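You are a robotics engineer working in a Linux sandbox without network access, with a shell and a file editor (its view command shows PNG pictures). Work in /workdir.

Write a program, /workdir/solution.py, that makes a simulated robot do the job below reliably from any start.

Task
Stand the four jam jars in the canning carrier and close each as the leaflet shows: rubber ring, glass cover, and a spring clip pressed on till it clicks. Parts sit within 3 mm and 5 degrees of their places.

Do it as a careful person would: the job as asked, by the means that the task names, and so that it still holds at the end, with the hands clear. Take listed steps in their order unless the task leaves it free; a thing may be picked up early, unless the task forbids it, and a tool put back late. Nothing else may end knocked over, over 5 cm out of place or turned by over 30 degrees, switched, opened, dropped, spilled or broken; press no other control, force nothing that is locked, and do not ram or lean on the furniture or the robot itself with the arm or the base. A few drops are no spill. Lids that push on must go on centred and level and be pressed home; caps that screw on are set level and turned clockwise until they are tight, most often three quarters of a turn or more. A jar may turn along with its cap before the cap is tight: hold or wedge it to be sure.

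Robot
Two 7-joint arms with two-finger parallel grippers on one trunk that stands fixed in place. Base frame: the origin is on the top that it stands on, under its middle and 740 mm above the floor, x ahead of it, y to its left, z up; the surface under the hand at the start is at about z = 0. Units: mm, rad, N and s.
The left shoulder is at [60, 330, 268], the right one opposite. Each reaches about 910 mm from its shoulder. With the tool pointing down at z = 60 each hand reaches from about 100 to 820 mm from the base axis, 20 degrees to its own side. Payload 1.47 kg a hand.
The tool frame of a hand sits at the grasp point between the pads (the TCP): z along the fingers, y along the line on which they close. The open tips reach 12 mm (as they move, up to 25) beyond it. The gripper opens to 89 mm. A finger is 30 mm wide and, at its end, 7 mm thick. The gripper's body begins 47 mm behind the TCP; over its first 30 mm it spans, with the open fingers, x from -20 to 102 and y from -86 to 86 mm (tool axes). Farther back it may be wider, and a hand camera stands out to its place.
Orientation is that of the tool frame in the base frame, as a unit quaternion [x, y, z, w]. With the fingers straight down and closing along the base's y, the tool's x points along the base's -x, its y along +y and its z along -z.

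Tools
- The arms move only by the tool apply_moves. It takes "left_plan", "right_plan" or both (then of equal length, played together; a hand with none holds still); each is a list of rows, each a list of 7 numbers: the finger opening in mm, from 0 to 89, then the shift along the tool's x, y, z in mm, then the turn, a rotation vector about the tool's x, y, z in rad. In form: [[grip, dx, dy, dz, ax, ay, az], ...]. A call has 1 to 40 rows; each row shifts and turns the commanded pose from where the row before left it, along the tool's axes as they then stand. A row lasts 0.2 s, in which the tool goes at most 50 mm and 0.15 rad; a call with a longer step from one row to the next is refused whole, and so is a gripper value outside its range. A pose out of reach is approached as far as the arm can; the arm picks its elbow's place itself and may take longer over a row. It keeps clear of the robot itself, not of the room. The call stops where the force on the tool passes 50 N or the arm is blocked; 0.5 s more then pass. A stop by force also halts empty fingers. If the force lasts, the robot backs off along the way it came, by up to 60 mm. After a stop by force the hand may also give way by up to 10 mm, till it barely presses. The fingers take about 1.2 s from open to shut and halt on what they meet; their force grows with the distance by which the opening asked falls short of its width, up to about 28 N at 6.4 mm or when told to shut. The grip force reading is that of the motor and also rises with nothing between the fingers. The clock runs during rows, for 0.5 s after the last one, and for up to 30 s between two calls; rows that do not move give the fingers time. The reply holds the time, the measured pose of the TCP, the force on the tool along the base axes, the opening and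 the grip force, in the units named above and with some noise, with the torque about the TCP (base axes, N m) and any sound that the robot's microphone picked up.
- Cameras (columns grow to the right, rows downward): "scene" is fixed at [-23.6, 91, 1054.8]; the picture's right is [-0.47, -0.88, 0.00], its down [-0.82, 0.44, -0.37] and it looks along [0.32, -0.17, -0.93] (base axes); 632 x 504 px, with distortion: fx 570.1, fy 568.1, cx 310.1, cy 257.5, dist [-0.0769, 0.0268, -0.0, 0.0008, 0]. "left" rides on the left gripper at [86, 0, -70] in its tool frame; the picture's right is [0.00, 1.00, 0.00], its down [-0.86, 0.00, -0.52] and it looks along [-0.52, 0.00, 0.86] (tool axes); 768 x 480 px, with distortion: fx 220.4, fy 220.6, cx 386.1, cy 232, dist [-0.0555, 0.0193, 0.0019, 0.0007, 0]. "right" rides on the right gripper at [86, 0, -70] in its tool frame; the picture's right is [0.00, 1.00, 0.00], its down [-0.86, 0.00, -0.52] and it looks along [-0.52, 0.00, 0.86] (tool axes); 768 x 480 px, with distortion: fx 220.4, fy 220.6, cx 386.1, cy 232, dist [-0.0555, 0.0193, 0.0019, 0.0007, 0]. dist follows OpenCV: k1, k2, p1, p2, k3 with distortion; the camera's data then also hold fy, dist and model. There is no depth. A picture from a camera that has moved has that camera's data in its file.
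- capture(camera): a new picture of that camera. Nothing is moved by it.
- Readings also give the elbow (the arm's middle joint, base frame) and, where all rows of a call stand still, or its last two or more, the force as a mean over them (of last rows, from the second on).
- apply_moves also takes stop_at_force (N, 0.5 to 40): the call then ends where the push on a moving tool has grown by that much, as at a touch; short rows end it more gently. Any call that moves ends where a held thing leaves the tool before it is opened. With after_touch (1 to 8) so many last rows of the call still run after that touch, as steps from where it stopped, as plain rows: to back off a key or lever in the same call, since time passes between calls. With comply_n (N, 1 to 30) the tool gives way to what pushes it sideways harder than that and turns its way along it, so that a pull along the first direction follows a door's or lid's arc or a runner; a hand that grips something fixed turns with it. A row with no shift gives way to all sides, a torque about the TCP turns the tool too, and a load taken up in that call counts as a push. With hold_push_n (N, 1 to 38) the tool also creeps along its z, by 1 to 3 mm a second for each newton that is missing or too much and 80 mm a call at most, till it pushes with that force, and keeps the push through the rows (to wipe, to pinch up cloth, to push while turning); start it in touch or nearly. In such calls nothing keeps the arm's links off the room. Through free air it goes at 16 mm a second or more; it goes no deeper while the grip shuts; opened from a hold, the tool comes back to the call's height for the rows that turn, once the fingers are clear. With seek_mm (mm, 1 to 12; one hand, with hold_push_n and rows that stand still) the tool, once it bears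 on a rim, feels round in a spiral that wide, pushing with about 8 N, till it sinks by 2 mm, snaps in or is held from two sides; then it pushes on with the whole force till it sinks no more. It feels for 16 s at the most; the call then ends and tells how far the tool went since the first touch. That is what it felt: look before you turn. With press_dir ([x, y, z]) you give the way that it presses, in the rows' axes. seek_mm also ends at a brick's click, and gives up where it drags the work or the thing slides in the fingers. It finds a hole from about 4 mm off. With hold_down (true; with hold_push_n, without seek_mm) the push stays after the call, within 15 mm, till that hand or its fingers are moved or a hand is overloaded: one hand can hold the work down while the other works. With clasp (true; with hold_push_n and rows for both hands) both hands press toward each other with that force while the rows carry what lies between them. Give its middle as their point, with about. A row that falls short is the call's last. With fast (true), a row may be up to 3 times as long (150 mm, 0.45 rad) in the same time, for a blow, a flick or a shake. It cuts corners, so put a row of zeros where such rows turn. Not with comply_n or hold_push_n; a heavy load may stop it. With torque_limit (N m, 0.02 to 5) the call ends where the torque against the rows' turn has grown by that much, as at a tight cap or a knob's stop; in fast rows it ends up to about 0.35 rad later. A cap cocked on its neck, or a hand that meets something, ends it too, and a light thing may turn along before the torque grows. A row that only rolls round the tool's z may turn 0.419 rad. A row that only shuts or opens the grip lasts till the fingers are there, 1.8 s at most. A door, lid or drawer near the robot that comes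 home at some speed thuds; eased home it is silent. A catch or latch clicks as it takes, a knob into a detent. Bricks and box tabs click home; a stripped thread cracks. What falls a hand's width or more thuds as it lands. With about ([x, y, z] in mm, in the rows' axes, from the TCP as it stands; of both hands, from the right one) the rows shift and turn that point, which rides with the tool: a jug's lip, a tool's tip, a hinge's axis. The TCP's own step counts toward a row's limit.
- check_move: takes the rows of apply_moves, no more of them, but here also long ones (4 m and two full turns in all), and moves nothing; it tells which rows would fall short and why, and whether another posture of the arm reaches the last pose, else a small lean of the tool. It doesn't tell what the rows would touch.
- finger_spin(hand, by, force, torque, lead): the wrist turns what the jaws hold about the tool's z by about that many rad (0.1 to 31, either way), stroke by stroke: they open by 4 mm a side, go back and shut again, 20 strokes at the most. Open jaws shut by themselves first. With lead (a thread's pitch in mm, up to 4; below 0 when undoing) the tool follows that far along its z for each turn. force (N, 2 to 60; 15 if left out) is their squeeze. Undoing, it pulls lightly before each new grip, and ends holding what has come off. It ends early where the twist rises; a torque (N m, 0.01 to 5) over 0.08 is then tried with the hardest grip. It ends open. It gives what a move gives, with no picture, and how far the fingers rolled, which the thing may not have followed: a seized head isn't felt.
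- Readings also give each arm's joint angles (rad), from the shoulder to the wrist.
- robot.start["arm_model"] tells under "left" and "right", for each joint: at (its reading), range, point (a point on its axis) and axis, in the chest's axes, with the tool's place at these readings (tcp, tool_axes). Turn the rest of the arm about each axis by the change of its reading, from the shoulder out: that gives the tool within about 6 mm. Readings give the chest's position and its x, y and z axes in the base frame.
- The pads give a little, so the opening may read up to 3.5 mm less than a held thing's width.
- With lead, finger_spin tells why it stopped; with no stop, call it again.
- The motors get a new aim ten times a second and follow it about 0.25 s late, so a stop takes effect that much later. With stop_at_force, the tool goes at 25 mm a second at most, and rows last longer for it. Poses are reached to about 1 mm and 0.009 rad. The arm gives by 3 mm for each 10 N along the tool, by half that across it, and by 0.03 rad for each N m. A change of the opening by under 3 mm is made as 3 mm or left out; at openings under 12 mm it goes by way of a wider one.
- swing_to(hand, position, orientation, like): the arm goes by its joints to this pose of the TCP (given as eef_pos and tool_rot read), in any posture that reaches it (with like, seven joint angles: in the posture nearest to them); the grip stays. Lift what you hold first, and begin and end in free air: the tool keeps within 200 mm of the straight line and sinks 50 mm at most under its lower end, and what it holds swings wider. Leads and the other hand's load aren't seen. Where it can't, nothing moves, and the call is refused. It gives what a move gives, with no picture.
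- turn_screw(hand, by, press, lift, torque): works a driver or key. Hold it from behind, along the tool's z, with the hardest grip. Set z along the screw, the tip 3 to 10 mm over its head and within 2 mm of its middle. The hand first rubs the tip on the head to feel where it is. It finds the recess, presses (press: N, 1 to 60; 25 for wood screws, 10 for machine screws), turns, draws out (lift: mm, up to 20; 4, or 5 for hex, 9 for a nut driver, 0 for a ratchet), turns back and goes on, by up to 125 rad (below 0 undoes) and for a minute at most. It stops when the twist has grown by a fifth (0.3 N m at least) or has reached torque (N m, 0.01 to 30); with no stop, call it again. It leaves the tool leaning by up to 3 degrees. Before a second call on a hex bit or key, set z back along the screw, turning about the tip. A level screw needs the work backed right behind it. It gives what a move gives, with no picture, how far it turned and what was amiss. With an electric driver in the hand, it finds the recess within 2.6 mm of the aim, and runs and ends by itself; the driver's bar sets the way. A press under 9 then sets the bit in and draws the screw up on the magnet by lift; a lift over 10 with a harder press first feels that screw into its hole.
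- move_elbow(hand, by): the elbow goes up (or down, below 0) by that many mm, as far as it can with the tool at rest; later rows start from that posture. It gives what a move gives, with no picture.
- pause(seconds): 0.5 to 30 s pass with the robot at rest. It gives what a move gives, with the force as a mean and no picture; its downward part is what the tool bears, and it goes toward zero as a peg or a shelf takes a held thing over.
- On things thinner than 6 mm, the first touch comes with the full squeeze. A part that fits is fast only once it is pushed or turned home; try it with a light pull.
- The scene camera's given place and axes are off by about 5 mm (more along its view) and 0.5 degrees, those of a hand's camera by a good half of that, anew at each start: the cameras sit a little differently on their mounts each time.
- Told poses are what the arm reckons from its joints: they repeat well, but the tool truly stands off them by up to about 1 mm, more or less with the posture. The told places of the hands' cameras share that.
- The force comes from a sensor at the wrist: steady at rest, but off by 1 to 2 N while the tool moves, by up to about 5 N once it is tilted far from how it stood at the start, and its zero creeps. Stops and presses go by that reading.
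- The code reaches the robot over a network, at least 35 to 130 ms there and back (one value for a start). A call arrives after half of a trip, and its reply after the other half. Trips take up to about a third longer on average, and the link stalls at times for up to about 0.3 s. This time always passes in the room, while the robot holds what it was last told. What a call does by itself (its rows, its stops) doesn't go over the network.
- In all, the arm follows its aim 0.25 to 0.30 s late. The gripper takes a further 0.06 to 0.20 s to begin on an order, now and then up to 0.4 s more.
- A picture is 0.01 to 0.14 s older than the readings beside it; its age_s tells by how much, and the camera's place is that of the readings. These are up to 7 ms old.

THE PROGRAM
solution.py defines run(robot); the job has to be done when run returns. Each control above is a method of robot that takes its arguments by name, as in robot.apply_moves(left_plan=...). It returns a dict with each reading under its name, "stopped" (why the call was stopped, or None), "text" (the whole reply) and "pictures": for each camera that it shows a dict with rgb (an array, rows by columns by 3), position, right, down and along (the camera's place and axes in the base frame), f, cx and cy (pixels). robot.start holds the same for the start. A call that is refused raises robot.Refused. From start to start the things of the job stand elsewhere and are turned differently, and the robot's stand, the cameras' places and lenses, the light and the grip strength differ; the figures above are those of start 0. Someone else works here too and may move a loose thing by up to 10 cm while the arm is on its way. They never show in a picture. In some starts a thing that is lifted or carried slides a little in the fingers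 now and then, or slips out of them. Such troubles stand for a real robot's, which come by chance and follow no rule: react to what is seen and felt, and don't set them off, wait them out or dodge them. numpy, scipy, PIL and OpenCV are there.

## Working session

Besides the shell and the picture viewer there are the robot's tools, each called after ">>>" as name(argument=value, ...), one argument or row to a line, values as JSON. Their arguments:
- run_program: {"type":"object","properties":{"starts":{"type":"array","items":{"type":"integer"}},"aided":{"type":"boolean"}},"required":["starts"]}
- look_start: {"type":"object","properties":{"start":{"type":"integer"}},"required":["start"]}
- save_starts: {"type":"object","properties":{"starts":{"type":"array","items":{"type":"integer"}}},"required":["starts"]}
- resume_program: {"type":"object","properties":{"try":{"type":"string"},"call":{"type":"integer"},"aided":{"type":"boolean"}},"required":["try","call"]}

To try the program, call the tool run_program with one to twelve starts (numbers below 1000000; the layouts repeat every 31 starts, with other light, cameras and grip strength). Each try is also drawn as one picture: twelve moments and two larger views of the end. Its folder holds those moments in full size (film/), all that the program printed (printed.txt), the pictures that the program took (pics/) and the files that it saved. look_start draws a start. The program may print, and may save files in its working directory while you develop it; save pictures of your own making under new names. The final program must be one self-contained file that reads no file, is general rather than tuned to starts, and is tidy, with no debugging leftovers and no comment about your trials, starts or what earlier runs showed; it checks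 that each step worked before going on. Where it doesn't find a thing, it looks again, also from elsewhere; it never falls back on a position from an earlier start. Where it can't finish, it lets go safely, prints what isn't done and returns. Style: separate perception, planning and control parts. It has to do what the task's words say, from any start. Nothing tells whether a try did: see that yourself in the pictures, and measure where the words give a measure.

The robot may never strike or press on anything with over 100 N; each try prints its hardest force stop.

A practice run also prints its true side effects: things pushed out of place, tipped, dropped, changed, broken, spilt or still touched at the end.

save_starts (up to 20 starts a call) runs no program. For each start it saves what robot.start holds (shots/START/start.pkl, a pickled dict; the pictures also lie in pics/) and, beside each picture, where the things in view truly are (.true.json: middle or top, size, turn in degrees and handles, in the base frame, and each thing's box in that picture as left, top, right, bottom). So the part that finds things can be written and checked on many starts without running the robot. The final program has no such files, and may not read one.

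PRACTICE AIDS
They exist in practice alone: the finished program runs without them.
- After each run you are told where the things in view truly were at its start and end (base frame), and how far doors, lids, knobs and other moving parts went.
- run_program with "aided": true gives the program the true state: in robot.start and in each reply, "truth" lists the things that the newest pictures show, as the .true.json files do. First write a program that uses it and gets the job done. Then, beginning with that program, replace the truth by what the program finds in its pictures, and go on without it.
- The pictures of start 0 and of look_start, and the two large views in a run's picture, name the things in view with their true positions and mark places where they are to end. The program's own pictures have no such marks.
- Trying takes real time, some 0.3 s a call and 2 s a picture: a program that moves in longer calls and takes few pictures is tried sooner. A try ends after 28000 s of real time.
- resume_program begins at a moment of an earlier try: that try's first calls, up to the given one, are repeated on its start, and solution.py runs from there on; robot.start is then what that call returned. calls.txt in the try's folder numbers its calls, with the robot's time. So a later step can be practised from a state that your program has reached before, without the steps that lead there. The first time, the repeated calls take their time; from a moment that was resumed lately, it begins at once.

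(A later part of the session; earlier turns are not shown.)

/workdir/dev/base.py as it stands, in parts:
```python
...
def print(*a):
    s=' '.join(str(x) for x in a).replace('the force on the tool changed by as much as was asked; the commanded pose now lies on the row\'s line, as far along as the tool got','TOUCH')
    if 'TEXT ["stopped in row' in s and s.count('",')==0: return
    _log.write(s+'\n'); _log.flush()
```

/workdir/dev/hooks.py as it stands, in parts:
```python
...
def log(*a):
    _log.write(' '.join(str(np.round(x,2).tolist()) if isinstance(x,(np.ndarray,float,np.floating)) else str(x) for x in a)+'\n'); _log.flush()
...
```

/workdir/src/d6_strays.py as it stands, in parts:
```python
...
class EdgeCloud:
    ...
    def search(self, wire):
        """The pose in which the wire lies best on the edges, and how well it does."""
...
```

>>> run_program(
  starts=[166,157,161,159],
  aided=true,
)

```text
start 166: the program ran to its end; ended at 1486 s after 1455 calls; force stops 0; side effects: none; picture: runs/029_start166/film.png
truly, at the start (base frame, mm): canning carrier middle [330.0, -250.0, 33.0], turned -90.0 degrees; fresh jam jar middle [242.0, 207.0, 38.0], turned 75.0 degrees; rubber sealing ring middle [284.0, -457.0, 17.0], turned -87.0 degrees; glass cover middle [113.0, -17.0, 6.0], turned 134.0 degrees; fresh jam jar middle [519.0, 44.0, 38.0], turned 44.0 degrees; rubber sealing ring middle [281.0, -541.0, 17.0], turned -90.0 degrees; glass cover middle [398.0, 175.0, 6.0], turned -140.0 degrees; fresh jam jar middle [520.0, -92.0, 38.0], turned 162.0 degrees; rubber sealing ring middle [370.0, -455.0, 17.0], turned -90.0 degrees; glass cover middle [417.0, -93.0, 6.0], turned -86.0 degrees; fresh jam jar middle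 [496.0, -224.0, 38.0], turned -111.0 degrees; rubber sealing ring middle [370.0, -545.0, 17.0], turned -90.0 degrees; glass cover middle [316.0, -44.0, 6.0], turned -137.0 degrees; spring clip middle [375.0, -664.0, 7.0], turned 152.0 degrees; spring clip middle [163.0, -312.0, 7.0], turned -89.0 degrees; spring clip middle [130.0, -596.0, 7.0], turned -67.0 degrees
truly, at the end (base frame, mm): canning carrier middle [327.0, -249.0, 33.0], turned -90.0 degrees; fresh jam jar middle [370.0, -292.0, 43.0], turned 33.0 degrees; rubber sealing ring middle [365.0, -292.0, 75.0], turned -90.0 degrees; glass cover middle [113.0, -17.0, 6.0], turned 134.0 degrees; fresh jam jar middle [369.0, -206.0, 43.0], turned 32.0 degrees; rubber sealing ring middle [365.0, -205.0, 75.0], turned -93.0 degrees; glass cover middle [398.0, 175.0, 6.0], turned -140.0 degrees; fresh jam jar middle [283.0, -292.0, 43.0], turned 167.0 degrees; rubber sealing ring middle [277.0, -291.0, 75.0], turned -90.0 degrees; glass cover middle [417.0, -93.0, 6.0], turned -86.0 degrees; fresh jam jar middle [283.0, -206.0, 43.0], turned -102.0 degrees; rubber sealing ring middle [277.0, -206.0, 75.0], turned -90.0 degrees; glass cover middle [316.0, -44.0, 6.0], turned -137.0 degrees; spring clip middle [375.0, -664.0, 7.0], turned 152.0 degrees; spring clip middle [195.0, -120.0, 7.0], turned -30.0 degrees; spring clip middle [130.0, -596.0, 7.0], turned -67.0 degrees
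Not done, because enough. Not in place: 4 of the covers, 4 of the clips.

start 157: the program ran to its end; ended at 2914 s after 2388 calls; force stops 0; side effects: none; picture: runs/029_start157/film.png
truly, at the start (base frame, mm): canning carrier middle [284.0, 26.0, 33.0], turned -147.0 degrees; fresh jam jar middle [209.0, 423.0, 38.0], turned 106.0 degrees; rubber sealing ring middle [287.0, -170.0, 17.0], turned -91.0 degrees; glass cover middle [499.0, 180.0, 6.0], turned 43.0 degrees; fresh jam jar middle [482.0, 346.0, 38.0], turned 169.0 degrees; rubber sealing ring middle [281.0, -244.0, 17.0], turned -89.0 degrees; glass cover middle [282.0, 529.0, 6.0], turned -80.0 degrees; fresh jam jar middle [370.0, 253.0, 38.0], turned 62.0 degrees; rubber sealing ring middle [370.0, -155.0, 17.0], turned -90.0 degrees; glass cover middle [192.0, 253.0, 6.0], turned -173.0 degrees; fresh jam jar middle [348.0, 347.0, 38.0], turned 36.0 degrees; rubber sealing ring middle [369.0, -240.0, 17.0], turned -92.0 degrees; glass cover middle [505.0, 71.0, 6.0], turned -32.0 degrees; spring clip middle [579.0, -169.0, 7.0], turned 19.0 degrees; spring clip middle [460.0, -397.0, 7.0], turned 176.0 degrees; spring clip middle [490.0, -37.0, 7.0], turned 87.0 degrees
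truly, at the end (base frame, mm): canning carrier middle [284.0, 26.0, 33.0], turned -147.0 degrees; fresh jam jar middle [343.0, 15.0, 43.0], turned 132.0 degrees; rubber sealing ring middle [270.0, -29.0, 75.0], turned -147.0 degrees; glass cover middle [499.0, 180.0, 6.0], turned 43.0 degrees; fresh jam jar middle [297.0, 85.0, 43.0], turned 136.0 degrees; rubber sealing ring middle [341.0, 19.0, 75.0], turned -145.0 degrees; glass cover middle [282.0, 529.0, 6.0], turned -80.0 degrees; fresh jam jar middle [272.0, -32.0, 43.0], turned 62.0 degrees; rubber sealing ring middle [220.0, 45.0, 75.0], turned -147.0 degrees; glass cover middle [192.0, 253.0, 6.0], turned -173.0 degrees; fresh jam jar middle [223.0, 40.0, 43.0], turned -67.0 degrees; rubber sealing ring middle [300.0, 84.0, 80.0], turned -149.0 degrees; glass cover middle [505.0, 71.0, 6.0], turned -32.0 degrees; spring clip middle [579.0, -169.0, 7.0], turned 19.0 degrees; spring clip middle [460.0, -397.0, 7.0], turned 176.0 degrees; spring clip middle [490.0, -37.0, 7.0], turned 87.0 degrees
Not done, because no ring was found that can be brought to its place. Not in place: 1 of the rings, 4 of the covers, 4 of the clips.

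start 161: the program ran to its end; ended at 1919 s after 1761 calls; force stops 0; side effects: none; picture: runs/029_start161/film.png
truly, at the start (base frame, mm): canning carrier middle [264.0, -265.0, 33.0], turned -8.0 degrees; fresh jam jar middle [273.0, -98.0, 38.0], turned 53.0 degrees; rubber sealing ring middle [284.0, -461.0, 17.0], turned -94.0 degrees; glass cover middle [617.0, -47.0, 6.0], turned -56.0 degrees; fresh jam jar middle [414.0, 116.0, 38.0], turned 164.0 degrees; rubber sealing ring middle [280.0, -545.0, 17.0], turned -90.0 degrees; glass cover middle [207.0, 207.0, 6.0], turned 48.0 degrees; fresh jam jar middle [433.0, -139.0, 38.0], turned -84.0 degrees; rubber sealing ring middle [370.0, -455.0, 17.0], turned -90.0 degrees; glass cover middle [305.0, 77.0, 6.0], turned 30.0 degrees; fresh jam jar middle [462.0, 5.0, 38.0], turned 12.0 degrees; rubber sealing ring middle [370.0, -545.0, 17.0], turned -90.0 degrees; glass cover middle [105.0, 31.0, 6.0], turned -56.0 degrees; spring clip middle [485.0, -451.0, 7.0], turned -160.0 degrees; spring clip middle [497.0, -574.0, 7.0], turned -98.0 degrees; spring clip middle [448.0, -280.0, 7.0], turned -85.0 degrees
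truly, at the end (base frame, mm): canning carrier middle [263.0, -267.0, 33.0], turned -8.0 degrees; fresh jam jar middle [215.0, -305.0, 43.0], turned 74.0 degrees; rubber sealing ring middle [226.0, -225.0, 75.0], turned -8.0 degrees; glass cover middle [617.0, -47.0, 6.0], turned -56.0 degrees; fresh jam jar middle [311.0, -231.0, 43.0], turned 125.0 degrees; rubber sealing ring middle [300.0, -322.0, 75.0], turned -8.0 degrees; glass cover middle [207.0, 207.0, 6.0], turned 48.0 degrees; fresh jam jar middle [300.0, -317.0, 43.0], turned -175.0 degrees; rubber sealing ring middle [309.0, -236.0, 75.0], turned -9.0 degrees; glass cover middle [305.0, 77.0, 6.0], turned 30.0 degrees; fresh jam jar middle [227.0, -220.0, 43.0], turned -88.0 degrees; rubber sealing ring middle [215.0, -310.0, 75.0], turned -7.0 degrees; glass cover middle [105.0, 31.0, 6.0], turned -56.0 degrees; spring clip middle [485.0, -451.0, 7.0], turned -160.0 degrees; spring clip middle [497.0, -574.0, 7.0], turned -98.0 degrees; spring clip middle [448.0, -280.0, 7.0], turned -85.0 degrees
Not done, because enough. Not in place: 4 of the covers, 4 of the clips.

start 159: the program ran to its end; ended at 2723 s after 2235 calls; force stops 0; side effects: none; picture: runs/029_start159/film.png
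truly, at the start (base frame, mm): canning carrier middle [285.0, -80.0, 33.0], turned 95.0 degrees; fresh jam jar middle [105.0, 203.0, 38.0], turned 175.0 degrees; rubber sealing ring middle [285.0, -263.0, 17.0], turned -97.0 degrees; glass cover middle [247.0, 322.0, 6.0], turned 171.0 degrees; fresh jam jar middle [532.0, 285.0, 38.0], turned 133.0 degrees; rubber sealing ring middle [280.0, -342.0, 17.0], turned -89.0 degrees; glass cover middle [182.0, 95.0, 6.0], turned 15.0 degrees; fresh jam jar middle [515.0, 130.0, 38.0], turned -87.0 degrees; rubber sealing ring middle [369.0, -258.0, 17.0], turned -91.0 degrees; glass cover middle [482.0, -89.0, 6.0], turned -89.0 degrees; fresh jam jar middle [302.0, 119.0, 38.0], turned 179.0 degrees; rubber sealing ring middle [370.0, -345.0, 17.0], turned -90.0 degrees; glass cover middle [298.0, 406.0, 6.0], turned 148.0 degrees; spring clip middle [566.0, -376.0, 7.0], turned 88.0 degrees; spring clip middle [501.0, -465.0, 7.0], turned 163.0 degrees; spring clip middle [178.0, -512.0, 7.0], turned -25.0 degrees
truly, at the end (base frame, mm): canning carrier middle [280.0, -78.0, 33.0], turned 94.0 degrees; fresh jam jar middle [233.0, -38.0, 43.0], turned -98.0 degrees; rubber sealing ring middle [314.0, -33.0, 75.0], turned -83.0 degrees; glass cover middle [247.0, 322.0, 6.0], turned 171.0 degrees; fresh jam jar middle [241.0, -123.0, 43.0], turned 60.0 degrees; rubber sealing ring middle [227.0, -38.0, 75.0], turned -86.0 degrees; glass cover middle [182.0, 95.0, 6.0], turned 15.0 degrees; fresh jam jar middle [326.0, -118.0, 43.0], turned 177.0 degrees; rubber sealing ring middle [228.0, -128.0, 76.0], turned -83.0 degrees; glass cover middle [482.0, -89.0, 6.0], turned -89.0 degrees; fresh jam jar middle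 [319.0, -33.0, 43.0], turned 174.0 degrees; rubber sealing ring middle [321.0, -118.0, 75.0], turned -86.0 degrees; glass cover middle [298.0, 406.0, 6.0], turned 148.0 degrees; spring clip middle [566.0, -376.0, 7.0], turned 88.0 degrees; spring clip middle [501.0, -465.0, 7.0], turned 163.0 degrees; spring clip middle [178.0, -512.0, 7.0], turned -25.0 degrees
Not done, because no ring was found that can be brought to its place. Not in place: 1 of the rings, 4 of the covers, 4 of the clips.
```

```bash
cd /workdir; cat > dev/rings.py <<'E'
"rings PAT : force profiles of ring placements"
import sys,glob,re,numpy as np
for d in sorted(glob.glob('/workdir/runs/'+sys.argv[1])):
    L=open(d+'/log.txt').read().split('\n'); cur=None
    for i,l in enumerate(L):
        if l.startswith('MOVE'):
            w=l.split(); cur=dict(n=i+1,s=w[1][0]+w[w.index('tilt')+1]+'*'*('73.0] ->' in l),tries=[],pts=[],off='',tip='') if w[2]=='ring' and 'seat' in w else None
        if cur is None: continue
        m=re.match(r'(\d+) apply . \[([^\]]*)\] F \[([^\]]*)\]',l)
        if m: cur['pts'].append((eval(m[2]),eval(m[3])))
        if 'capture' in l: cur['pts']=[]
        if l.startswith('OFFSET'): cur['off']=l[7:]
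        if l.strip().startswith('hand ring') and not cur['tries']: t=re.search(r'tilt (\d+)',l); cur['tip']=t[1] if t else '0'
        if l.startswith('HIGH ring'):
            h=float(l.split()[2]); P=cur['pts']; z0=P[-1][0][2]-h; k=max(j for j,p in enumerate(P) if p[0][2]-z0>21.5 or j==0); f0=np.array(P[k][1])
            T=[p[0][2]-z0 for p in P[k+1:] if p[1][2]-f0[2]>0.6]
            cur['tries'].append('%.0f>%.1f/%.0f'%(T[0] if T else -1,h,max(np.hypot(*(p[1]-f0)[:2]) for p in P[k:]))); cur['pts']=[]
        if cur['tries'] and l.strip().startswith('see ring') and 'res' not in cur: cur['res']=l[l.index(' d '):].strip()
        if l.startswith(('PLACED','ASKEW','TROUBLE')):
            t=re.search(r'tilt (\d+)',cur.get('res',''))
            print(d[-3:],cur['n'],cur['s'],'t'+cur['tip'],'off',cur['off'],':',' '.join(cur['tries'])[:120],l[:50] if l[0]=='T' else l.split()[0][:3],'T'+t[1] if t else ''); cur=None
E
python3 dev/rings.py '029*'
```

```text
157 390 l4 t14 off -0.2 2.2 : 16>14.1/1 15>12.8/2 12>11.1/2 13>8.7/3 9>8.6/1 10>9.8/1 9>2.3/1 PLA 
157 624 l18* t14 off -0.0 0.0 : 13>-0.4/1 PLA 
157 720 l18* t14 off -1.1 1.9 : 16>0.8/3 PLA 
157 818 l18* t14 off 2.2 0.4 : 14>-0.2/2 PLA 
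157 912 l4 t14 off 1.0 -1.2 : 13>11.7/1 11>7.8/1 9>9.0/1 8>7.4/1 12>9.9/1 9>8.8/1 11>10.3/1 8>0.1/3 PLA 
157 1202 l18* t14 off 0.0 0.0 : 13>-0.4/3 PLA 
157 1298 l18* t14 off -1.8 1.2 : 16>-0.4/4 PLA 
157 1400 l18* t14 off 1.4 -1.7 : 13>-0.1/2 PLA 
157 1492 l4 t15 off 1.4 -1.7 : 15>11.8/1 12>11.6/0 10>10.5/1 11>8.9/1 11>10.0/2 10>9.9/1 10>10.4/1 8>-0.2/1 ASK 
157 1758 l4* t14 off 2.2 0.2 : 14>12.9/1 13>10.3/3 10>9.7/1 10>9.8/1 11>7.7/2 9>6.9/2 10>5.6/3 10>2.2/3 PLA 
157 2037 l4* t14 off 1.3 0.8 : 13>10.1/2 10>0.0/3 PLA 
157 2156 l4* t14 off -1.5 -0.2 : 14>-0.0/3 PLA 
157 2254 l4* t14 off 1.4 0.5 : 13>13.2/1 12>10.4/1 10>9.7/1 10>9.2/3 10>8.4/1 10>8.4/1 10>10.2/1 10>0.9/3 PLA 
157 2521 l4 t14 off -0.6 -2.1 : 15>12.7/1 13>0.0/3 ASK 
157 2655 l4* t14 off -0.4 1.4 : 14>0.1/3 PLA 
157 2755 l4* t14 off 0.3 -1.5 : 15>13.6/1 14>11.0/3 11>9.8/1 11>7.7/3 12>9.8/3 7>6.9/1 10>8.6/3 11>10.4/3 8>8.2/1 TROUBLE a ring did not go home in its place 
157 3122 l4* t14 off 1.4 -0.5 : 14>12.7/1 12>12.1/1 12>11.5/1 12>11.5/1 12>10.7/1 12>11.4/1 11>10.7/1 10>9.9/1 10>10.4/1 TROUBLE a ring did not go home in its place 
157 3444 l4* t off  :  TROUBLE the hand met something on its way down 
157 3517 l4* t off  :  TROUBLE the hand met something on its way down 
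157 3590 r20* t off  :  TROUBLE the fingers missed a ring 
157 3669 r18* t off  :  TROUBLE the fingers missed a ring 
159 593 r4 t14 off 0.6 -1.4 : 15>13.4/3 16>13.7/3 12>11.9/1 11>9.9/2 14>12.3/3 8>7.7/1 10>10.3/1 12>6.1/3 7>6.8/1 TROUBLE a ring did not go home in its place 
159 948 r4 t14 off -1.0 1.2 : 15>-0.2/3 PLA 
159 1052 r18* t14 off 1.5 -0.1 : 14>13.5/1 13>11.9/3 11>10.2/1 10>-0.3/1 PLA 
159 1211 r18* t14 off 2.2 -0.0 : 13>10.7/2 11>9.2/3 9>8.6/1 7>-0.1/1 PLA 
159 1380 r4* t14 off 0.8 1.3 : 13>13.3/1 14>6.6/3 8>6.3/1 5>5.2/1 9>7.7/2 4>2.3/1 PLA 
159 1603 l4 t14 off 0.0 0.0 : 15>-0.6/3 PLA 
159 1711 l18* t14 off 0.8 1.3 : 14>-1.1/3 PLA 
159 1809 l18* t14 off -1.4 0.4 : 18>-0.5/3 PLA 
159 1913 l18* t14 off -0.3 -2.2 : 18>2.0/3 PLA 
159 2014 l4 t14 off -0.0 -0.0 : 15>0.5/3 PLA 
159 2118 l4* t14 off 1.7 -1.4 : 16>11.3/3 13>11.4/3 9>9.0/1 11>8.7/3 11>4.5/1 0>-0.8/2 PLA 
159 2345 l4* t14 off 0.2 1.5 : 16>-0.3/3 PLA 
159 2445 l4* t14 off 0.7 -1.3 : 15>-0.5/3 PLA 
159 2545 l4 t14 off -0.1 2.2 : 17>8.9/3 10>6.9/1 6>5.3/1 6>5.7/1 5>4.8/1 5>4.9/1 4>4.3/1 4>3.5/1 4>2.8/2 ASK 
159 2890 l4* t13 off -0.6 1.4 : 15>4.8/3 10>2.2/1 ASK 
159 3022 l4* t7 off 1.4 0.6 : 12>6.7/3 9>3.5/3 4>2.3/1 PLA 
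159 3176 l4* t14 off -2.1 -0.5 : 19>5.5/3 6>5.5/1 5>3.8/1 4>3.5/1 3>2.1/1 ASK 
159 3407 l4* t off  :  TROUBLE the fingers missed a ring 
159 3484 l4* t off  :  TROUBLE the fingers missed a ring 
161 413 r6 t14 off -2.2 0.4 : 15>-0.3/3 PLA 
161 530 r18* t14 off 0.1 1.5 : 16>8.6/3 15>14.0/1 12>2.9/2 PLA 
161 664 r18* t14 off -0.0 -0.0 : 13>-0.4/3 PLA 
161 758 r18* t14 off 0.4 -1.4 : 15>-0.0/3 PLA 
161 856 r6 t14 off -1.5 0.4 : 15>-0.4/3 PLA 
161 964 r18* t14 off 1.4 -0.4 : 13>6.2/2 6>-0.2/1 PLA 
161 1089 r18* t14 off 1.4 -0.7 : 13>-0.5/1 PLA 
161 1185 r18* t14 off 0.0 1.5 : 15>-0.2/3 PLA 
161 1281 r4 t14 off -0.0 -0.0 : 13>-0.1/1 PLA 
161 1384 r4* t14 off 0.9 -1.2 : 14>13.7/3 15>13.4/4 13>12.1/1 12>11.8/1 14>14.1/1 11>10.9/1 13>13.4/1 14>13.6/2 11>11.1/3 TROUBLE a ring did not go home in its place 
161 1713 r4* t14 off -1.4 0.6 : 13>13.1/1 13>12.8/2 19>12.2/1 12>12.0/1 14>12.3/3 11>10.8/1 13>11.3/1 15>9.1/3 8>7.6/1 TROUBLE a ring did not go home in its place 
161 2061 r4* t24 off -1.8 -1.2 : 20>-0.6/1 PLA 
161 2171 r4* t14 off -1.6 -1.5 : 15>15.3/1 15>11.8/3 12>11.4/2 12>11.4/1 15>13.2/3 10>8.4/1 12>12.1/1 17>13.7/1 10>10.1/2 TROUBLE a ring did not go home in its place 
161 2499 r4* t24 off -2.2 -0.2 : 20>17.2/1 16>-0.5/2 PLA 
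161 2614 r4* t14 off 0.2 2.2 : 16>13.6/2 15>14.4/3 13>12.6/1 15>14.1/3 12>12.0/1 14>12.4/3 11>10.3/2 15>14.0/2 11>9.5/1 TROUBLE a ring did not go home in its place 
161 2951 r4* t14 off -1.1 -1.0 : 15>13.6/1 14>-0.0/4 PLA 
161 3070 r18 t14 off -0.0 -0.0 : 13>-0.3/2 PLA 
161 3173 l6* t14 off -1.2 -0.9 : 18>-0.7/4 PLA 
161 3279 l6* t14 off -1.0 1.1 : 16>-0.4/4 PLA 
161 3381 l6* t14 off -0.0 0.0 : 15>-0.3/3 PLA 
166 505 r4 t14 off -0.0 -0.0 : 14>-0.4/3 ASK 
166 621 r18* t14 off -0.4 -1.4 : 16>-1.1/3 PLA 
166 725 r18* t14 off 1.4 -0.5 : 13>-0.3/3 PLA 
166 819 r18* t14 off -0.0 0.0 : 15>-0.2/3 PLA 
166 913 r18* t14 off -1.1 1.9 : 16>6.9/3 6>4.8/1 4>4.0/1 4>4.1/1 4>2.1/1 ASK 
166 1128 r6* t14 off -1.1 1.9 :  TROUBLE a ring slipped out of the fingers 
166 1280 r20* t15 off -2.2 0.4 : 12>-0.2/2 PLA 
166 1360 r6 t14 off 0.0 -0.0 : 16>-0.1/3 PLA 
166 1462 r18* t14 off 1.5 0.1 : 13>-0.1/2 PLA 
166 1558 r18* t14 off -0.2 -1.5 : 16>-0.2/3 PLA 
166 1654 r18* t14 off -1.2 -1.0 : 15>-0.1/3 PLA 
166 1752 r4 t15 off 1.3 0.8 : 15>12.0/3 16>15.7/1 11>11.0/1 15>9.8/3 9>-0.1/3 PLA 
166 1948 l4* t14 off 0.1 1.5 : 16>4.5/4 11>9.8/1 8>7.5/1 10>8.4/1 7>-0.5/3 PLA 
166 2170 l4* t14 off -0.9 -1.2 : 16>14.4/3 17>16.6/1 12>9.0/2 13>9.1/3 10>9.9/1 4>-0.2/2 PLA 
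166 2379 l4* t14 off -0.0 0.0 : 14>12.6/2 15>-0.1/3 PLA 
166 2500 r4 t14 off 1.1 -1.9 : 13>-0.8/3 PLA 
166 2609 l4* t14 off 1.2 1.0 : 13>10.4/2 12>0.0/3 PLA 
166 2738 l4* t14 off -0.0 -0.0 : 14>0.2/3 PLA 
166 2834 l4* t14 off -1.5 0.1 : 15>-0.2/3 PLA 
```

```bash
cd /workdir && wc -l src/*.py && cat src/c_parts.py src/f_control.py
```

```text
   122 src/a_geometry.py
   114 src/b_body.py
   163 src/c_parts.py
   188 src/d1_views.py
    99 src/d2_detect.py
   151 src/d3_outline.py
    74 src/d4_room.py
   142 src/d5_things.py
    73 src/d6_strays.py
   445 src/e_planning.py
   215 src/f_control.py
   408 src/g_job.py
  2194 total

# ======================================================================================
# The parts: sizes, and the ways to hold them
# ======================================================================================

@dataclass(eq=False)
class Kind:
    name: str
    posts: list  # upright cylinders (x, y, radius, top) that fill the part
    turns: tuple  # spins that leave it looking the same
    bulk: np.ndarray = None  # balls (x, y, z, radius) that wrap it while it is carried
    seat: float = 0  # height of its frame when it is in its place
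    rim: float = 0  # how far over its place it would catch on what it goes into or on to
    home: float = 0  # how far over its place it may come to rest if it has not caught there
    hover: float = 0  # how far over it, or over its place, the hand stops to look
    lead: tuple = ((0,), (0,))  # heights over its place, and how far ahead of it the hand is as it comes down past them

    @property
    def top(self):
        return max(post[3] for post in self.posts)


@dataclass(eq=False)
class Thing:
    kind: Kind
    pose: np.ndarray
    cost: float = 0.0  # for a place that a part may be put: the effort left from there
    stack: list = None  # for a part or a place in the carrier: the parts that sit well in that pocket
    examined: bool = False  # whether it has been looked at from several sides where it now is

    @property
    def middle(self):
        return carry(self.pose, [(-18 * (self.kind is LYING_CLIP), 0, 0)])[0, :2]


@dataclass(eq=False)
class Grip:
    hold: np.ndarray  # the tool in the part's frame
    width: float
    opening: float
    cost: float
    final: bool = True  # whether the part can be put in its place with it
    beyond: float = 4  # how far past its expected height the part may be lowered to find the bench
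    overlap: float = 1  # how far the balls of the hand may reach into those of other things
    let_go: np.ndarray = field(default_factory=shift)  # the held part as it is let go, in the frame that it then takes

    @property
    def corners(self):
        """The outer corners of the fingertips in the tool's frame."""
        return [(x, y, tip_reach(self.width)) for x in (-FINGER_HALF_WIDTH, FINGER_HALF_WIDTH)
                for y in (-self.opening / 2 - 5, self.opening / 2 + 5)]

    @property
    def floor(self):
        """The height of the fingers' lowest corner in the part's frame."""
        return carry(self.hold, self.corners)[:, 2].min()


POCKETS = [(x, y) for x in (42.7, -42.7) for y in (42.7, -42.7)]  # the carrier's handles lie on its x axis
POCKET_RADIUS, POCKET_RIM = 31, 25
RACK_TOP = 15
ANY_TURN = tuple(range(0, 360, 15))
CLIP_HALF = [(30.5, 0), (27.8, 3.5), (29.2, 6), (29.2, 26.3), (11, 26.3), (8.5, 35.5), (0, 36.5)]
CLIP_PROFILE = np.array([(0, y, z) for y, z in CLIP_HALF] + [(0, -y, z) for y, z in CLIP_HALF[-2::-1]])
CLIP_LAID = shift(z=7) @ pitch(-90)  # the clip's frame in that of a lying clip, whose hump points to -x
CLIP_UPTURNED = shift(z=37) @ pitch(180)  # and in that of a clip that rests on its hump

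CARRIER = Kind("carrier", [(0, 0, 98, 5)] + [(x, y, POCKET_RADIUS + 1.5, POCKET_RIM) for x, y in POCKETS]
               + [(x, y, 7, 65) for x in (-99, 99) for y in range(-20, 21, 8)], (0, 180))
RACK = Kind("rack", [(x, y, 4, RACK_TOP) for x in (-11, 11) for y in range(-42, 43, 7)]
            + [(x, y, 16, 5) for x in (-30, 0, 30) for y in (-30, 0, 30)], (0,))  # as much as lies under one ring
JAR = Kind("jar", [(0, 0, 27, 68), (0, 0, 20.5, 75)], ANY_TURN, seat=5, rim=20, home=5, hover=105,
           bulk=np.vstack([balls_at(circle(18, 6, 8), 9), balls_at([(0, 0, 25), (0, 0, 42), (0, 0, 58)], 27)]))
# A ring's tab points to -x. Its far side is dipped behind the jar's neck and drawn back against it, which centres it.
RING = Kind("ring", [(0, 0, 27.3, 3), (-31, 0, 5, 3)], (0,), seat=73, rim=20, home=3, hover=60,
            lead=((8, 14.5, 17), (-1.2, 0.3, 3.8)), bulk=balls_at(circle(24.3, 1.5, 30), 3.5))
RING_DIPPED = shift(-31, 0, 1.5) @ pitch(14) @ shift(31, 0, -1.5)  # on landing it swivels back in the fingers
COVER = Kind("cover", [(0, 0, 27.5, 12)], ANY_TURN, seat=76, rim=4, home=1.5, hover=60,
             bulk=np.vstack([balls_at(circle(21, 6, 12), 8), [(0, 0, 10, 15)]]))
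UPTURNED_COVER = replace(COVER, seat=0)
CLIP = Kind("clip", [(0, y, 8, 37 if abs(y) < 10 else 28) for y in (-23, -14, -4, 4, 14, 23)], (0, 180),
            seat=63, rim=25, home=12, hover=75, bulk=balls_at(along(CLIP_PROFILE, 9)[0], 7))  # on its legs, at +y and -y
LYING_CLIP = Kind("clip", [(x, y, 5, 14) for x, y, _ in carry(CLIP_LAID, along(CLIP_PROFILE, 9)[0])], (0,),
                  hover=65, bulk=placed_balls(CLIP_LAID, CLIP.bulk))
UPTURNED_CLIP = Kind("clip", [(0, y, 8, 37 if abs(y) > 20 else 11) for y in (-24, -12, 0, 12, 24)], (0, 180),
                     hover=70, bulk=placed_balls(CLIP_UPTURNED, CLIP.bulk))
STEPS = (JAR, RING, COVER, CLIP)
AS_IT_STANDS = {LYING_CLIP: CLIP_LAID, UPTURNED_CLIP: CLIP_UPTURNED}
RIGHTED_FROM = {COVER: UPTURNED_COVER, CLIP: LYING_CLIP, LYING_CLIP: UPTURNED_CLIP}


def make_grip(point, tilt, width, opening, depth=None, floor=None, across=0.0, yaw=0.0, cost=0.0, **more):
    """Pads on both sides of a point, either a given depth past it or down to a given height.

    With a tilt above zero the hand leans away from its camera.
    """
    if depth is None:
        angle = np.radians(tilt)
        depth = (point[2] - floor - FINGER_HALF_WIDTH * abs(np.sin(angle)) - across * np.sin(angle)) / np.cos(angle)
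    hold = shift(*point) @ spin(yaw) @ DOWNWARD @ pitch(tilt) @ shift(-across, 0, depth - tip_reach(width))
    return Grip(hold, width, opening, cost, **more)


def low_grip(point, tilt, width, opening, floor, **more):
    """A grip on a flat part, which a leaning finger meets with its lower corner."""
    return make_grip(point, tilt, width, opening, floor=floor, across=np.clip(-tilt / 3, -9, 9), **more)


def flipping_grip():
    """Turned on to its edge and a little farther, and let go there, an upturned cover falls over the right way up."""
    tipped = pitch(110) @ shift(z=-6)
    rim = carry(tipped, circle(27.5, 12))
    foot = rim[rim[:, 2].argmin()]
    return low_grip((0, 0, 10), 65, 55, 72, 2.5, beyond=0, let_go=shift(-27.5, 0, 3) @ shift(*-foot) @ tipped)


def wall_grip(angle):
    """A leaning grip on the wall of a ring, to fetch one that lies too far out to be taken by its tab."""
    wall = carry(spin(angle), [(0, 24.3, 1.5)])[0]
    return make_grip(wall, 30, 6, 22, floor=0, across=-12, yaw=angle, cost=8, final=False, beyond=2)


TILTS = (0, 15, -15, 30, -30, 45)
GRIPS = {
    JAR: [make_grip((0, 0, 66), tilt, 54, 78, depth=24, cost=abs(tilt) / 8 + 3 * (tilt < 0))
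          for tilt in TILTS],
    RING: [make_grip((-29.2, 0, 3), tilt, 10, 20, floor=floor, across=FINGER_HALF_WIDTH, cost=cost, beyond=0,
                     let_go=RING_DIPPED)
           for tilt, floor, cost in ((4, -5, 0), (-6, -3.5, 2), (13, -9, 3), (-18, -3.5, 5), (0, 0, 7), (-8, 0, 8),
                                     (-20, 0, 10))]
    + [wall_grip(angle) for angle in range(135, 406, 45)],
    COVER: [low_grip((0, 0, 10), tilt, 55, 72, 2.5, cost=abs(tilt) / 6) for tilt in TILTS],
    CLIP: [make_grip((0, 0, 32), 0, 21.6, 32, floor=28.3, beyond=-1)],
    LYING_CLIP: sorted([low_grip((-15, 0, 10), tilt, 61, 76, 2, yaw=yaw, cost=abs(tilt) / 10)
                        for tilt in TILTS for yaw in (0, 180)]
                       + [low_grip((-31.7, 0, 10), tilt, 10.5, 26, 2, yaw=yaw, cost=2 + abs(tilt) / 10)
                          for tilt in TILTS for yaw in (90, 270)]
                       + [low_grip((-9, y, 10), tilt, 3, 22, 2, yaw=yaw, cost=8 + abs(tilt) / 10)
                          for y in (-29.2, 29.2) for tilt in (0, 20) for yaw in (0, 180)], key=lambda grip: grip.cost),
}
GRIPS[UPTURNED_COVER] = GRIPS[COVER]
GRIPS[UPTURNED_CLIP] = [low_grip((0, 0, 30), tilt, 61, 76, 18, cost=abs(tilt) / 10) for tilt in TILTS]
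RIGHTING_GRIPS = {
    # Taken by its legs with the hand leaning over its hump, a lying clip can be turned on to its feet.
    LYING_CLIP: [make_grip((-21, 0, 1.5), tilt, 61, 76, depth=0, across=-FINGER_HALF_WIDTH, cost=cost, let_go=inv(CLIP_LAID))
                 for tilt, cost in ((55, 0), (62, 1))],
    # Tipped well over and let go, an upturned clip falls on its side.
    UPTURNED_CLIP: [low_grip((0, 0, 30), tilt, 61, 76, 20, yaw=180, cost=abs(tilt) / 10, beyond=0,
                             let_go=shift(-36, 0, 1) @ pitch(50) @ shift(-7)) for tilt in (0, -15, -30, 15)],
    UPTURNED_COVER: [flipping_grip()],
}

# Where a part that lies any way round can be pinched: the width there, and frames whose y is the line of closing.
ROUND_ABOUT = [spin(turn) for turn in range(0, 360, 20)]
PINCHES = {
    RING: {3: [turn @ shift(24.3, 0, 1.5) @ roll(90) for turn in ROUND_ABOUT],
           6: [turn @ shift(0, 24.3, 1.5) for turn in ROUND_ABOUT]},
    COVER: {12: [turn @ shift(25, 0, 6) @ roll(90) for turn in ROUND_ABOUT],
            55: [turn @ shift(z=6) for turn in ROUND_ABOUT[:9]]},
    CLIP: {3: [shift(0, y, z) for y in (-29.2, 29.2) for z in (8, 18)] + [shift(0, y, 26.3) @ roll(90) for y in (-20, 20)],
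           14: [shift(*point) @ spin(90) for point in along(CLIP_PROFILE, 10)[0]],
           21.6: [shift(z=32)], 61: [shift(z=10), shift(z=20)]},
}

# ======================================================================================
# Control
# ======================================================================================

# Along the tool's x and y. Looking down at a slant, the camera tends to see a place a little too far along x.
NUDGES = [(x - 0.5, y) for x, y in ((0, 0), (-1.2, 0), (1.4, 0), (-0.5, 1.2), (-0.5, -1.2), (0.7, 1.2), (0.7, -1.2),
                                    (-2.6, 0), (2.8, 0))]
SIDEWAYS_GIVE = 0.15  # of the arm, in mm for each N


class Trouble(Exception):
    """A step did not go as planned; it may be tried again after a fresh look."""


class Replan(Trouble):
    """A move cannot be made as planned, but nothing on the bench has gone astray."""


class Arm:
    """The motions and readings of one arm."""

    def __init__(self, robot, hand, planner):
        self.robot, self.hand, self.planner, self.chain = robot, hand, planner, planner.chains[hand]
        self.reading = robot.start
        self.aim, self.opening = self.pose, min(self.width, 88.0)  # what arm and fingers were last told
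        self.station = self.pose  # where the last swing was to go
        self.kind = self.hold = self.span = None  # what the hand holds, how, and how wide that is
        self.nudges = {}  # for each kind of part, the nudge that took the last one home
        self.clicked = False  # whether a click has been heard since the part was taken
        self.camera = HandCamera(robot.start["pictures"][hand], self.pose)

    def _read(self, name):
        return np.array(self.reading[f"{self.hand}_{name}"], float)

    @property
    def pose(self):
        return rigid(self._read("eef_pos"), Rotation.from_quat(self._read("tool_rot")))

    @property
    def posture(self):
        return self._read("joint angles")

    @property
    def width(self):
        return float(self._read("grip_width"))

    @property
    def force(self):
        return self._read("contact_force")

    def _take(self, reading):
        """Takes in the reply to a move, and tells whether the move was stopped."""
        self.reading, stop = reading, reading["stopped"] or ""
        self.clicked |= any(sound in str(reading.get("heard")) for sound in ("snap", "click"))
        if stop:
            self.aim = self.pose
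        if self.kind and ("left the tool" in stop or self.width < self.span - 6.5):
            name, self.kind, self.hold = self.kind.name, None, None
            raise Trouble(f"a {name} slipped out of the fingers")
        return bool(stop)

    def _play(self, rows, **options):
        return any(self._take(self.robot.apply_moves(**{f"{self.hand}_plan": rows[first:first + 40]}, **options))
                   for first in range(0, len(rows), 40))

    def glide(self, goal, step=25.0, touch=None):
        """Goes straight to the goal, or until the push grows by touch; tells whether it was stopped."""
        way = inv(self.aim) @ goal
        turn = Rotation.from_matrix(way[:3, :3]).as_rotvec()
        count = int(max(np.linalg.norm(way[:3, 3]) / step, np.linalg.norm(turn) / 0.1)) + 1
        rows = [[self.opening, *Rotation.from_rotvec(-turn * row / count).apply(way[:3, 3] / count).tolist(),
                 *(turn / count).tolist()] for row in range(count)]
        self.aim = goal
        return self._play(rows, **({"stop_at_force": touch} if touch else {}))

    def feel_down(self, goal):
        """Goes down to the goal; tells whether it met something, as it has if it stops twice at the same height."""
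        last = np.inf
        while self.glide(goal, 5, touch=4):
            if self.pose[2, 3] > last - 1:
                return True
            last = self.pose[2, 3]
        return False

    def descend(self, goal):
        """Goes down to a goal that should be in free air."""
        if self.feel_down(goal) and self.pose[2, 3] > goal[2, 3] + 2.5:
            raise Trouble("the hand met something on its way down")
        if np.linalg.norm(self.pose[:3, 3] - goal[:3, 3]) > 4.5:
            self.aim = self.pose
            self.planner.shun(self.hand, self.station)
            raise Replan("the arm fell short of its goal")

    def set_down(self, goal, beyond, lead=Kind.lead):
        """Lowers a part bit by bit until it stands, or a little past the goal; gives how far over the goal it is."""
        rest, load, height, aside = self.force[2], 0, self.aim[2, 3] - goal[2, 3], np.zeros(2)
        while load < 2.5 and self.pose[2, 3] > goal[2, 3] - beyond and height > -beyond - 4:
            if load < 0.8:
                aside += 0.5 * ((self.aim - self.pose)[:2, 3] - aside)
            height -= 1.5 if load < 0.8 else 0.7
            if self.glide(shift(*aside, height) @ beside(goal, np.interp(height, *lead))):
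                raise Trouble("the hand met something on its way down")
            load = self.force[2] - rest
        return self.pose[2, 3] - goal[2, 3]

    def put_down_here(self):
        """As a last resort, lowers what is held on to whatever lies under it."""
        with contextlib.suppress(Trouble):
            if self.kind:
                self.feel_down(shift(z=-self.aim[2, 3]) @ self.aim)

    def feel_home(self, goal):
        """Puts the held part on its place, and tries a little to each side until it is home; tells whether it is."""
        kind = self.kind
        for x, y in sorted(NUDGES, key=lambda nudge: nudge != self.nudges.get(kind)):
            nudged = beside(goal, x, y)
            self.glide(shift(z=kind.rim + 3) @ beside(nudged, kind.lead[1][-1]))
            if self.set_down(nudged, 3 * (kind is not RING), kind.lead) < kind.home and (kind is not CLIP or self.press()):
                self.nudges[kind] = x, y
                return True
            self.glide(shift(z=kind.rim + 3) @ nudged)
        return False

    def press(self):
        """Pushes straight down, bit by bit, as hard as it may; then eases off, and tells whether a click was heard."""
        start, spot, rest = self.aim, self.pose[:2, 3], self.force - (0, 0, 2.5)
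        depth, push, aside = 0, np.zeros(3), np.zeros(2)
        while not self.clicked and depth < 36 and push[2] < 46:
            step = 2 if push[2] < 40 else 0.7
            aside *= (depth + 2 + step) / (depth + 2)
            depth += step
            if self.glide(shift(*aside, -depth) @ start):
                break
            # Under load the arm bends away sideways, the more the harder it pushes; the aim makes up for that.
            push = self.force - rest
            aside += 0.8 * (spot - self.pose[:2, 3] + SIDEWAYS_GIVE * push[:2])
        self.glide(shift(z=self.pose[2, 3] - start[2, 3]) @ start, step=3)
        self.settle()
        return self.clicked

    def rise(self, height):
        self.glide(shift(z=height) @ self.aim, step=15)

    def settle(self):
        self._play([[self.opening, 0, 0, 0, 0, 0, 0]] * 2)

    def fingers(self, opening):
        self.opening = float(opening)
        self.settle()

    def grasp(self, kind, grip, hold):
        """Shuts the fingers; tells whether they hold something as wide as the part."""
        self.fingers(max(0, grip.width - 12))
        if abs(self.width - grip.width) < 3.5:
            self.kind, self.hold, self.span, self.clicked = kind, hold, self.width, False
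        return self.kind is not None

    def release(self, opening, rise):
        self.kind = self.hold = None
        self.fingers(opening)
        self.rise(rise)

    def _swing(self, pose, posture, splits=2):
        """One swing; one that the arm turns down is tried in halves."""
        try:
            reading = self.robot.swing_to(hand=self.hand, position=pose[:3, 3].tolist(), like=posture.tolist(),
                                          orientation=Rotation.from_matrix(pose[:3, :3]).as_quat().tolist())
        except self.robot.Refused as refusal:
            if not splits:
                raise Replan(f"the arm refused a swing ({refusal})") from refusal
            halfway = (self.posture + posture) / 2
            self._swing(self.chain.forward(halfway[None])[0][0], halfway, splits - 1)
            self._swing(pose, posture, splits - 1)
        else:
            self.aim = pose
            if self._take(reading):
                raise Trouble("the arm was stopped in a swing")

    def travel(self, pose, posture):
        """Swings to a pose along a free way."""
        self.station = pose
        route = self.planner.route(self.hand, self.posture, posture, self.width, self.kind, self.hold)
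        try:
            if route is None:
                raise Replan("there is no free way for the arm")
            stations = np.vstack([np.linspace(a, b, int(np.abs(b - a)[:4].max() / 1.1) + 2)[1:]
                                  for a, b in zip(route, route[1:])])
            for tool, station in zip([*self.chain.forward(stations)[0][:-1], pose], stations):
                self._swing(tool, station)
        except Trouble:
            self.planner.shun(self.hand, pose)
            raise
        self.settle()

    def look_from(self, poses):
        """The view from one of the poses, or None if the hand can get to none of them."""
        viewpoint = self.planner.viewpoint(self.hand, poses, self.width)
        if viewpoint is None:
            return None
        try:
            self.travel(*viewpoint)
        except Trouble:
            return None
        return self.look()

    def look_around(self, spot, height, turns):
        """Views of a spot from near by."""
        views = (self.look_from(self.planner.vantages(self.hand, spot, height, turn)) for turn in turns)
        return [view for view in views if view]

    def look(self):
        picture = self.robot.capture(camera=self.hand)["pictures"][self.hand]
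        return View(picture, self.camera, self.planner.robot_balls(self.hand, self.posture, self.pose, self.width))
```

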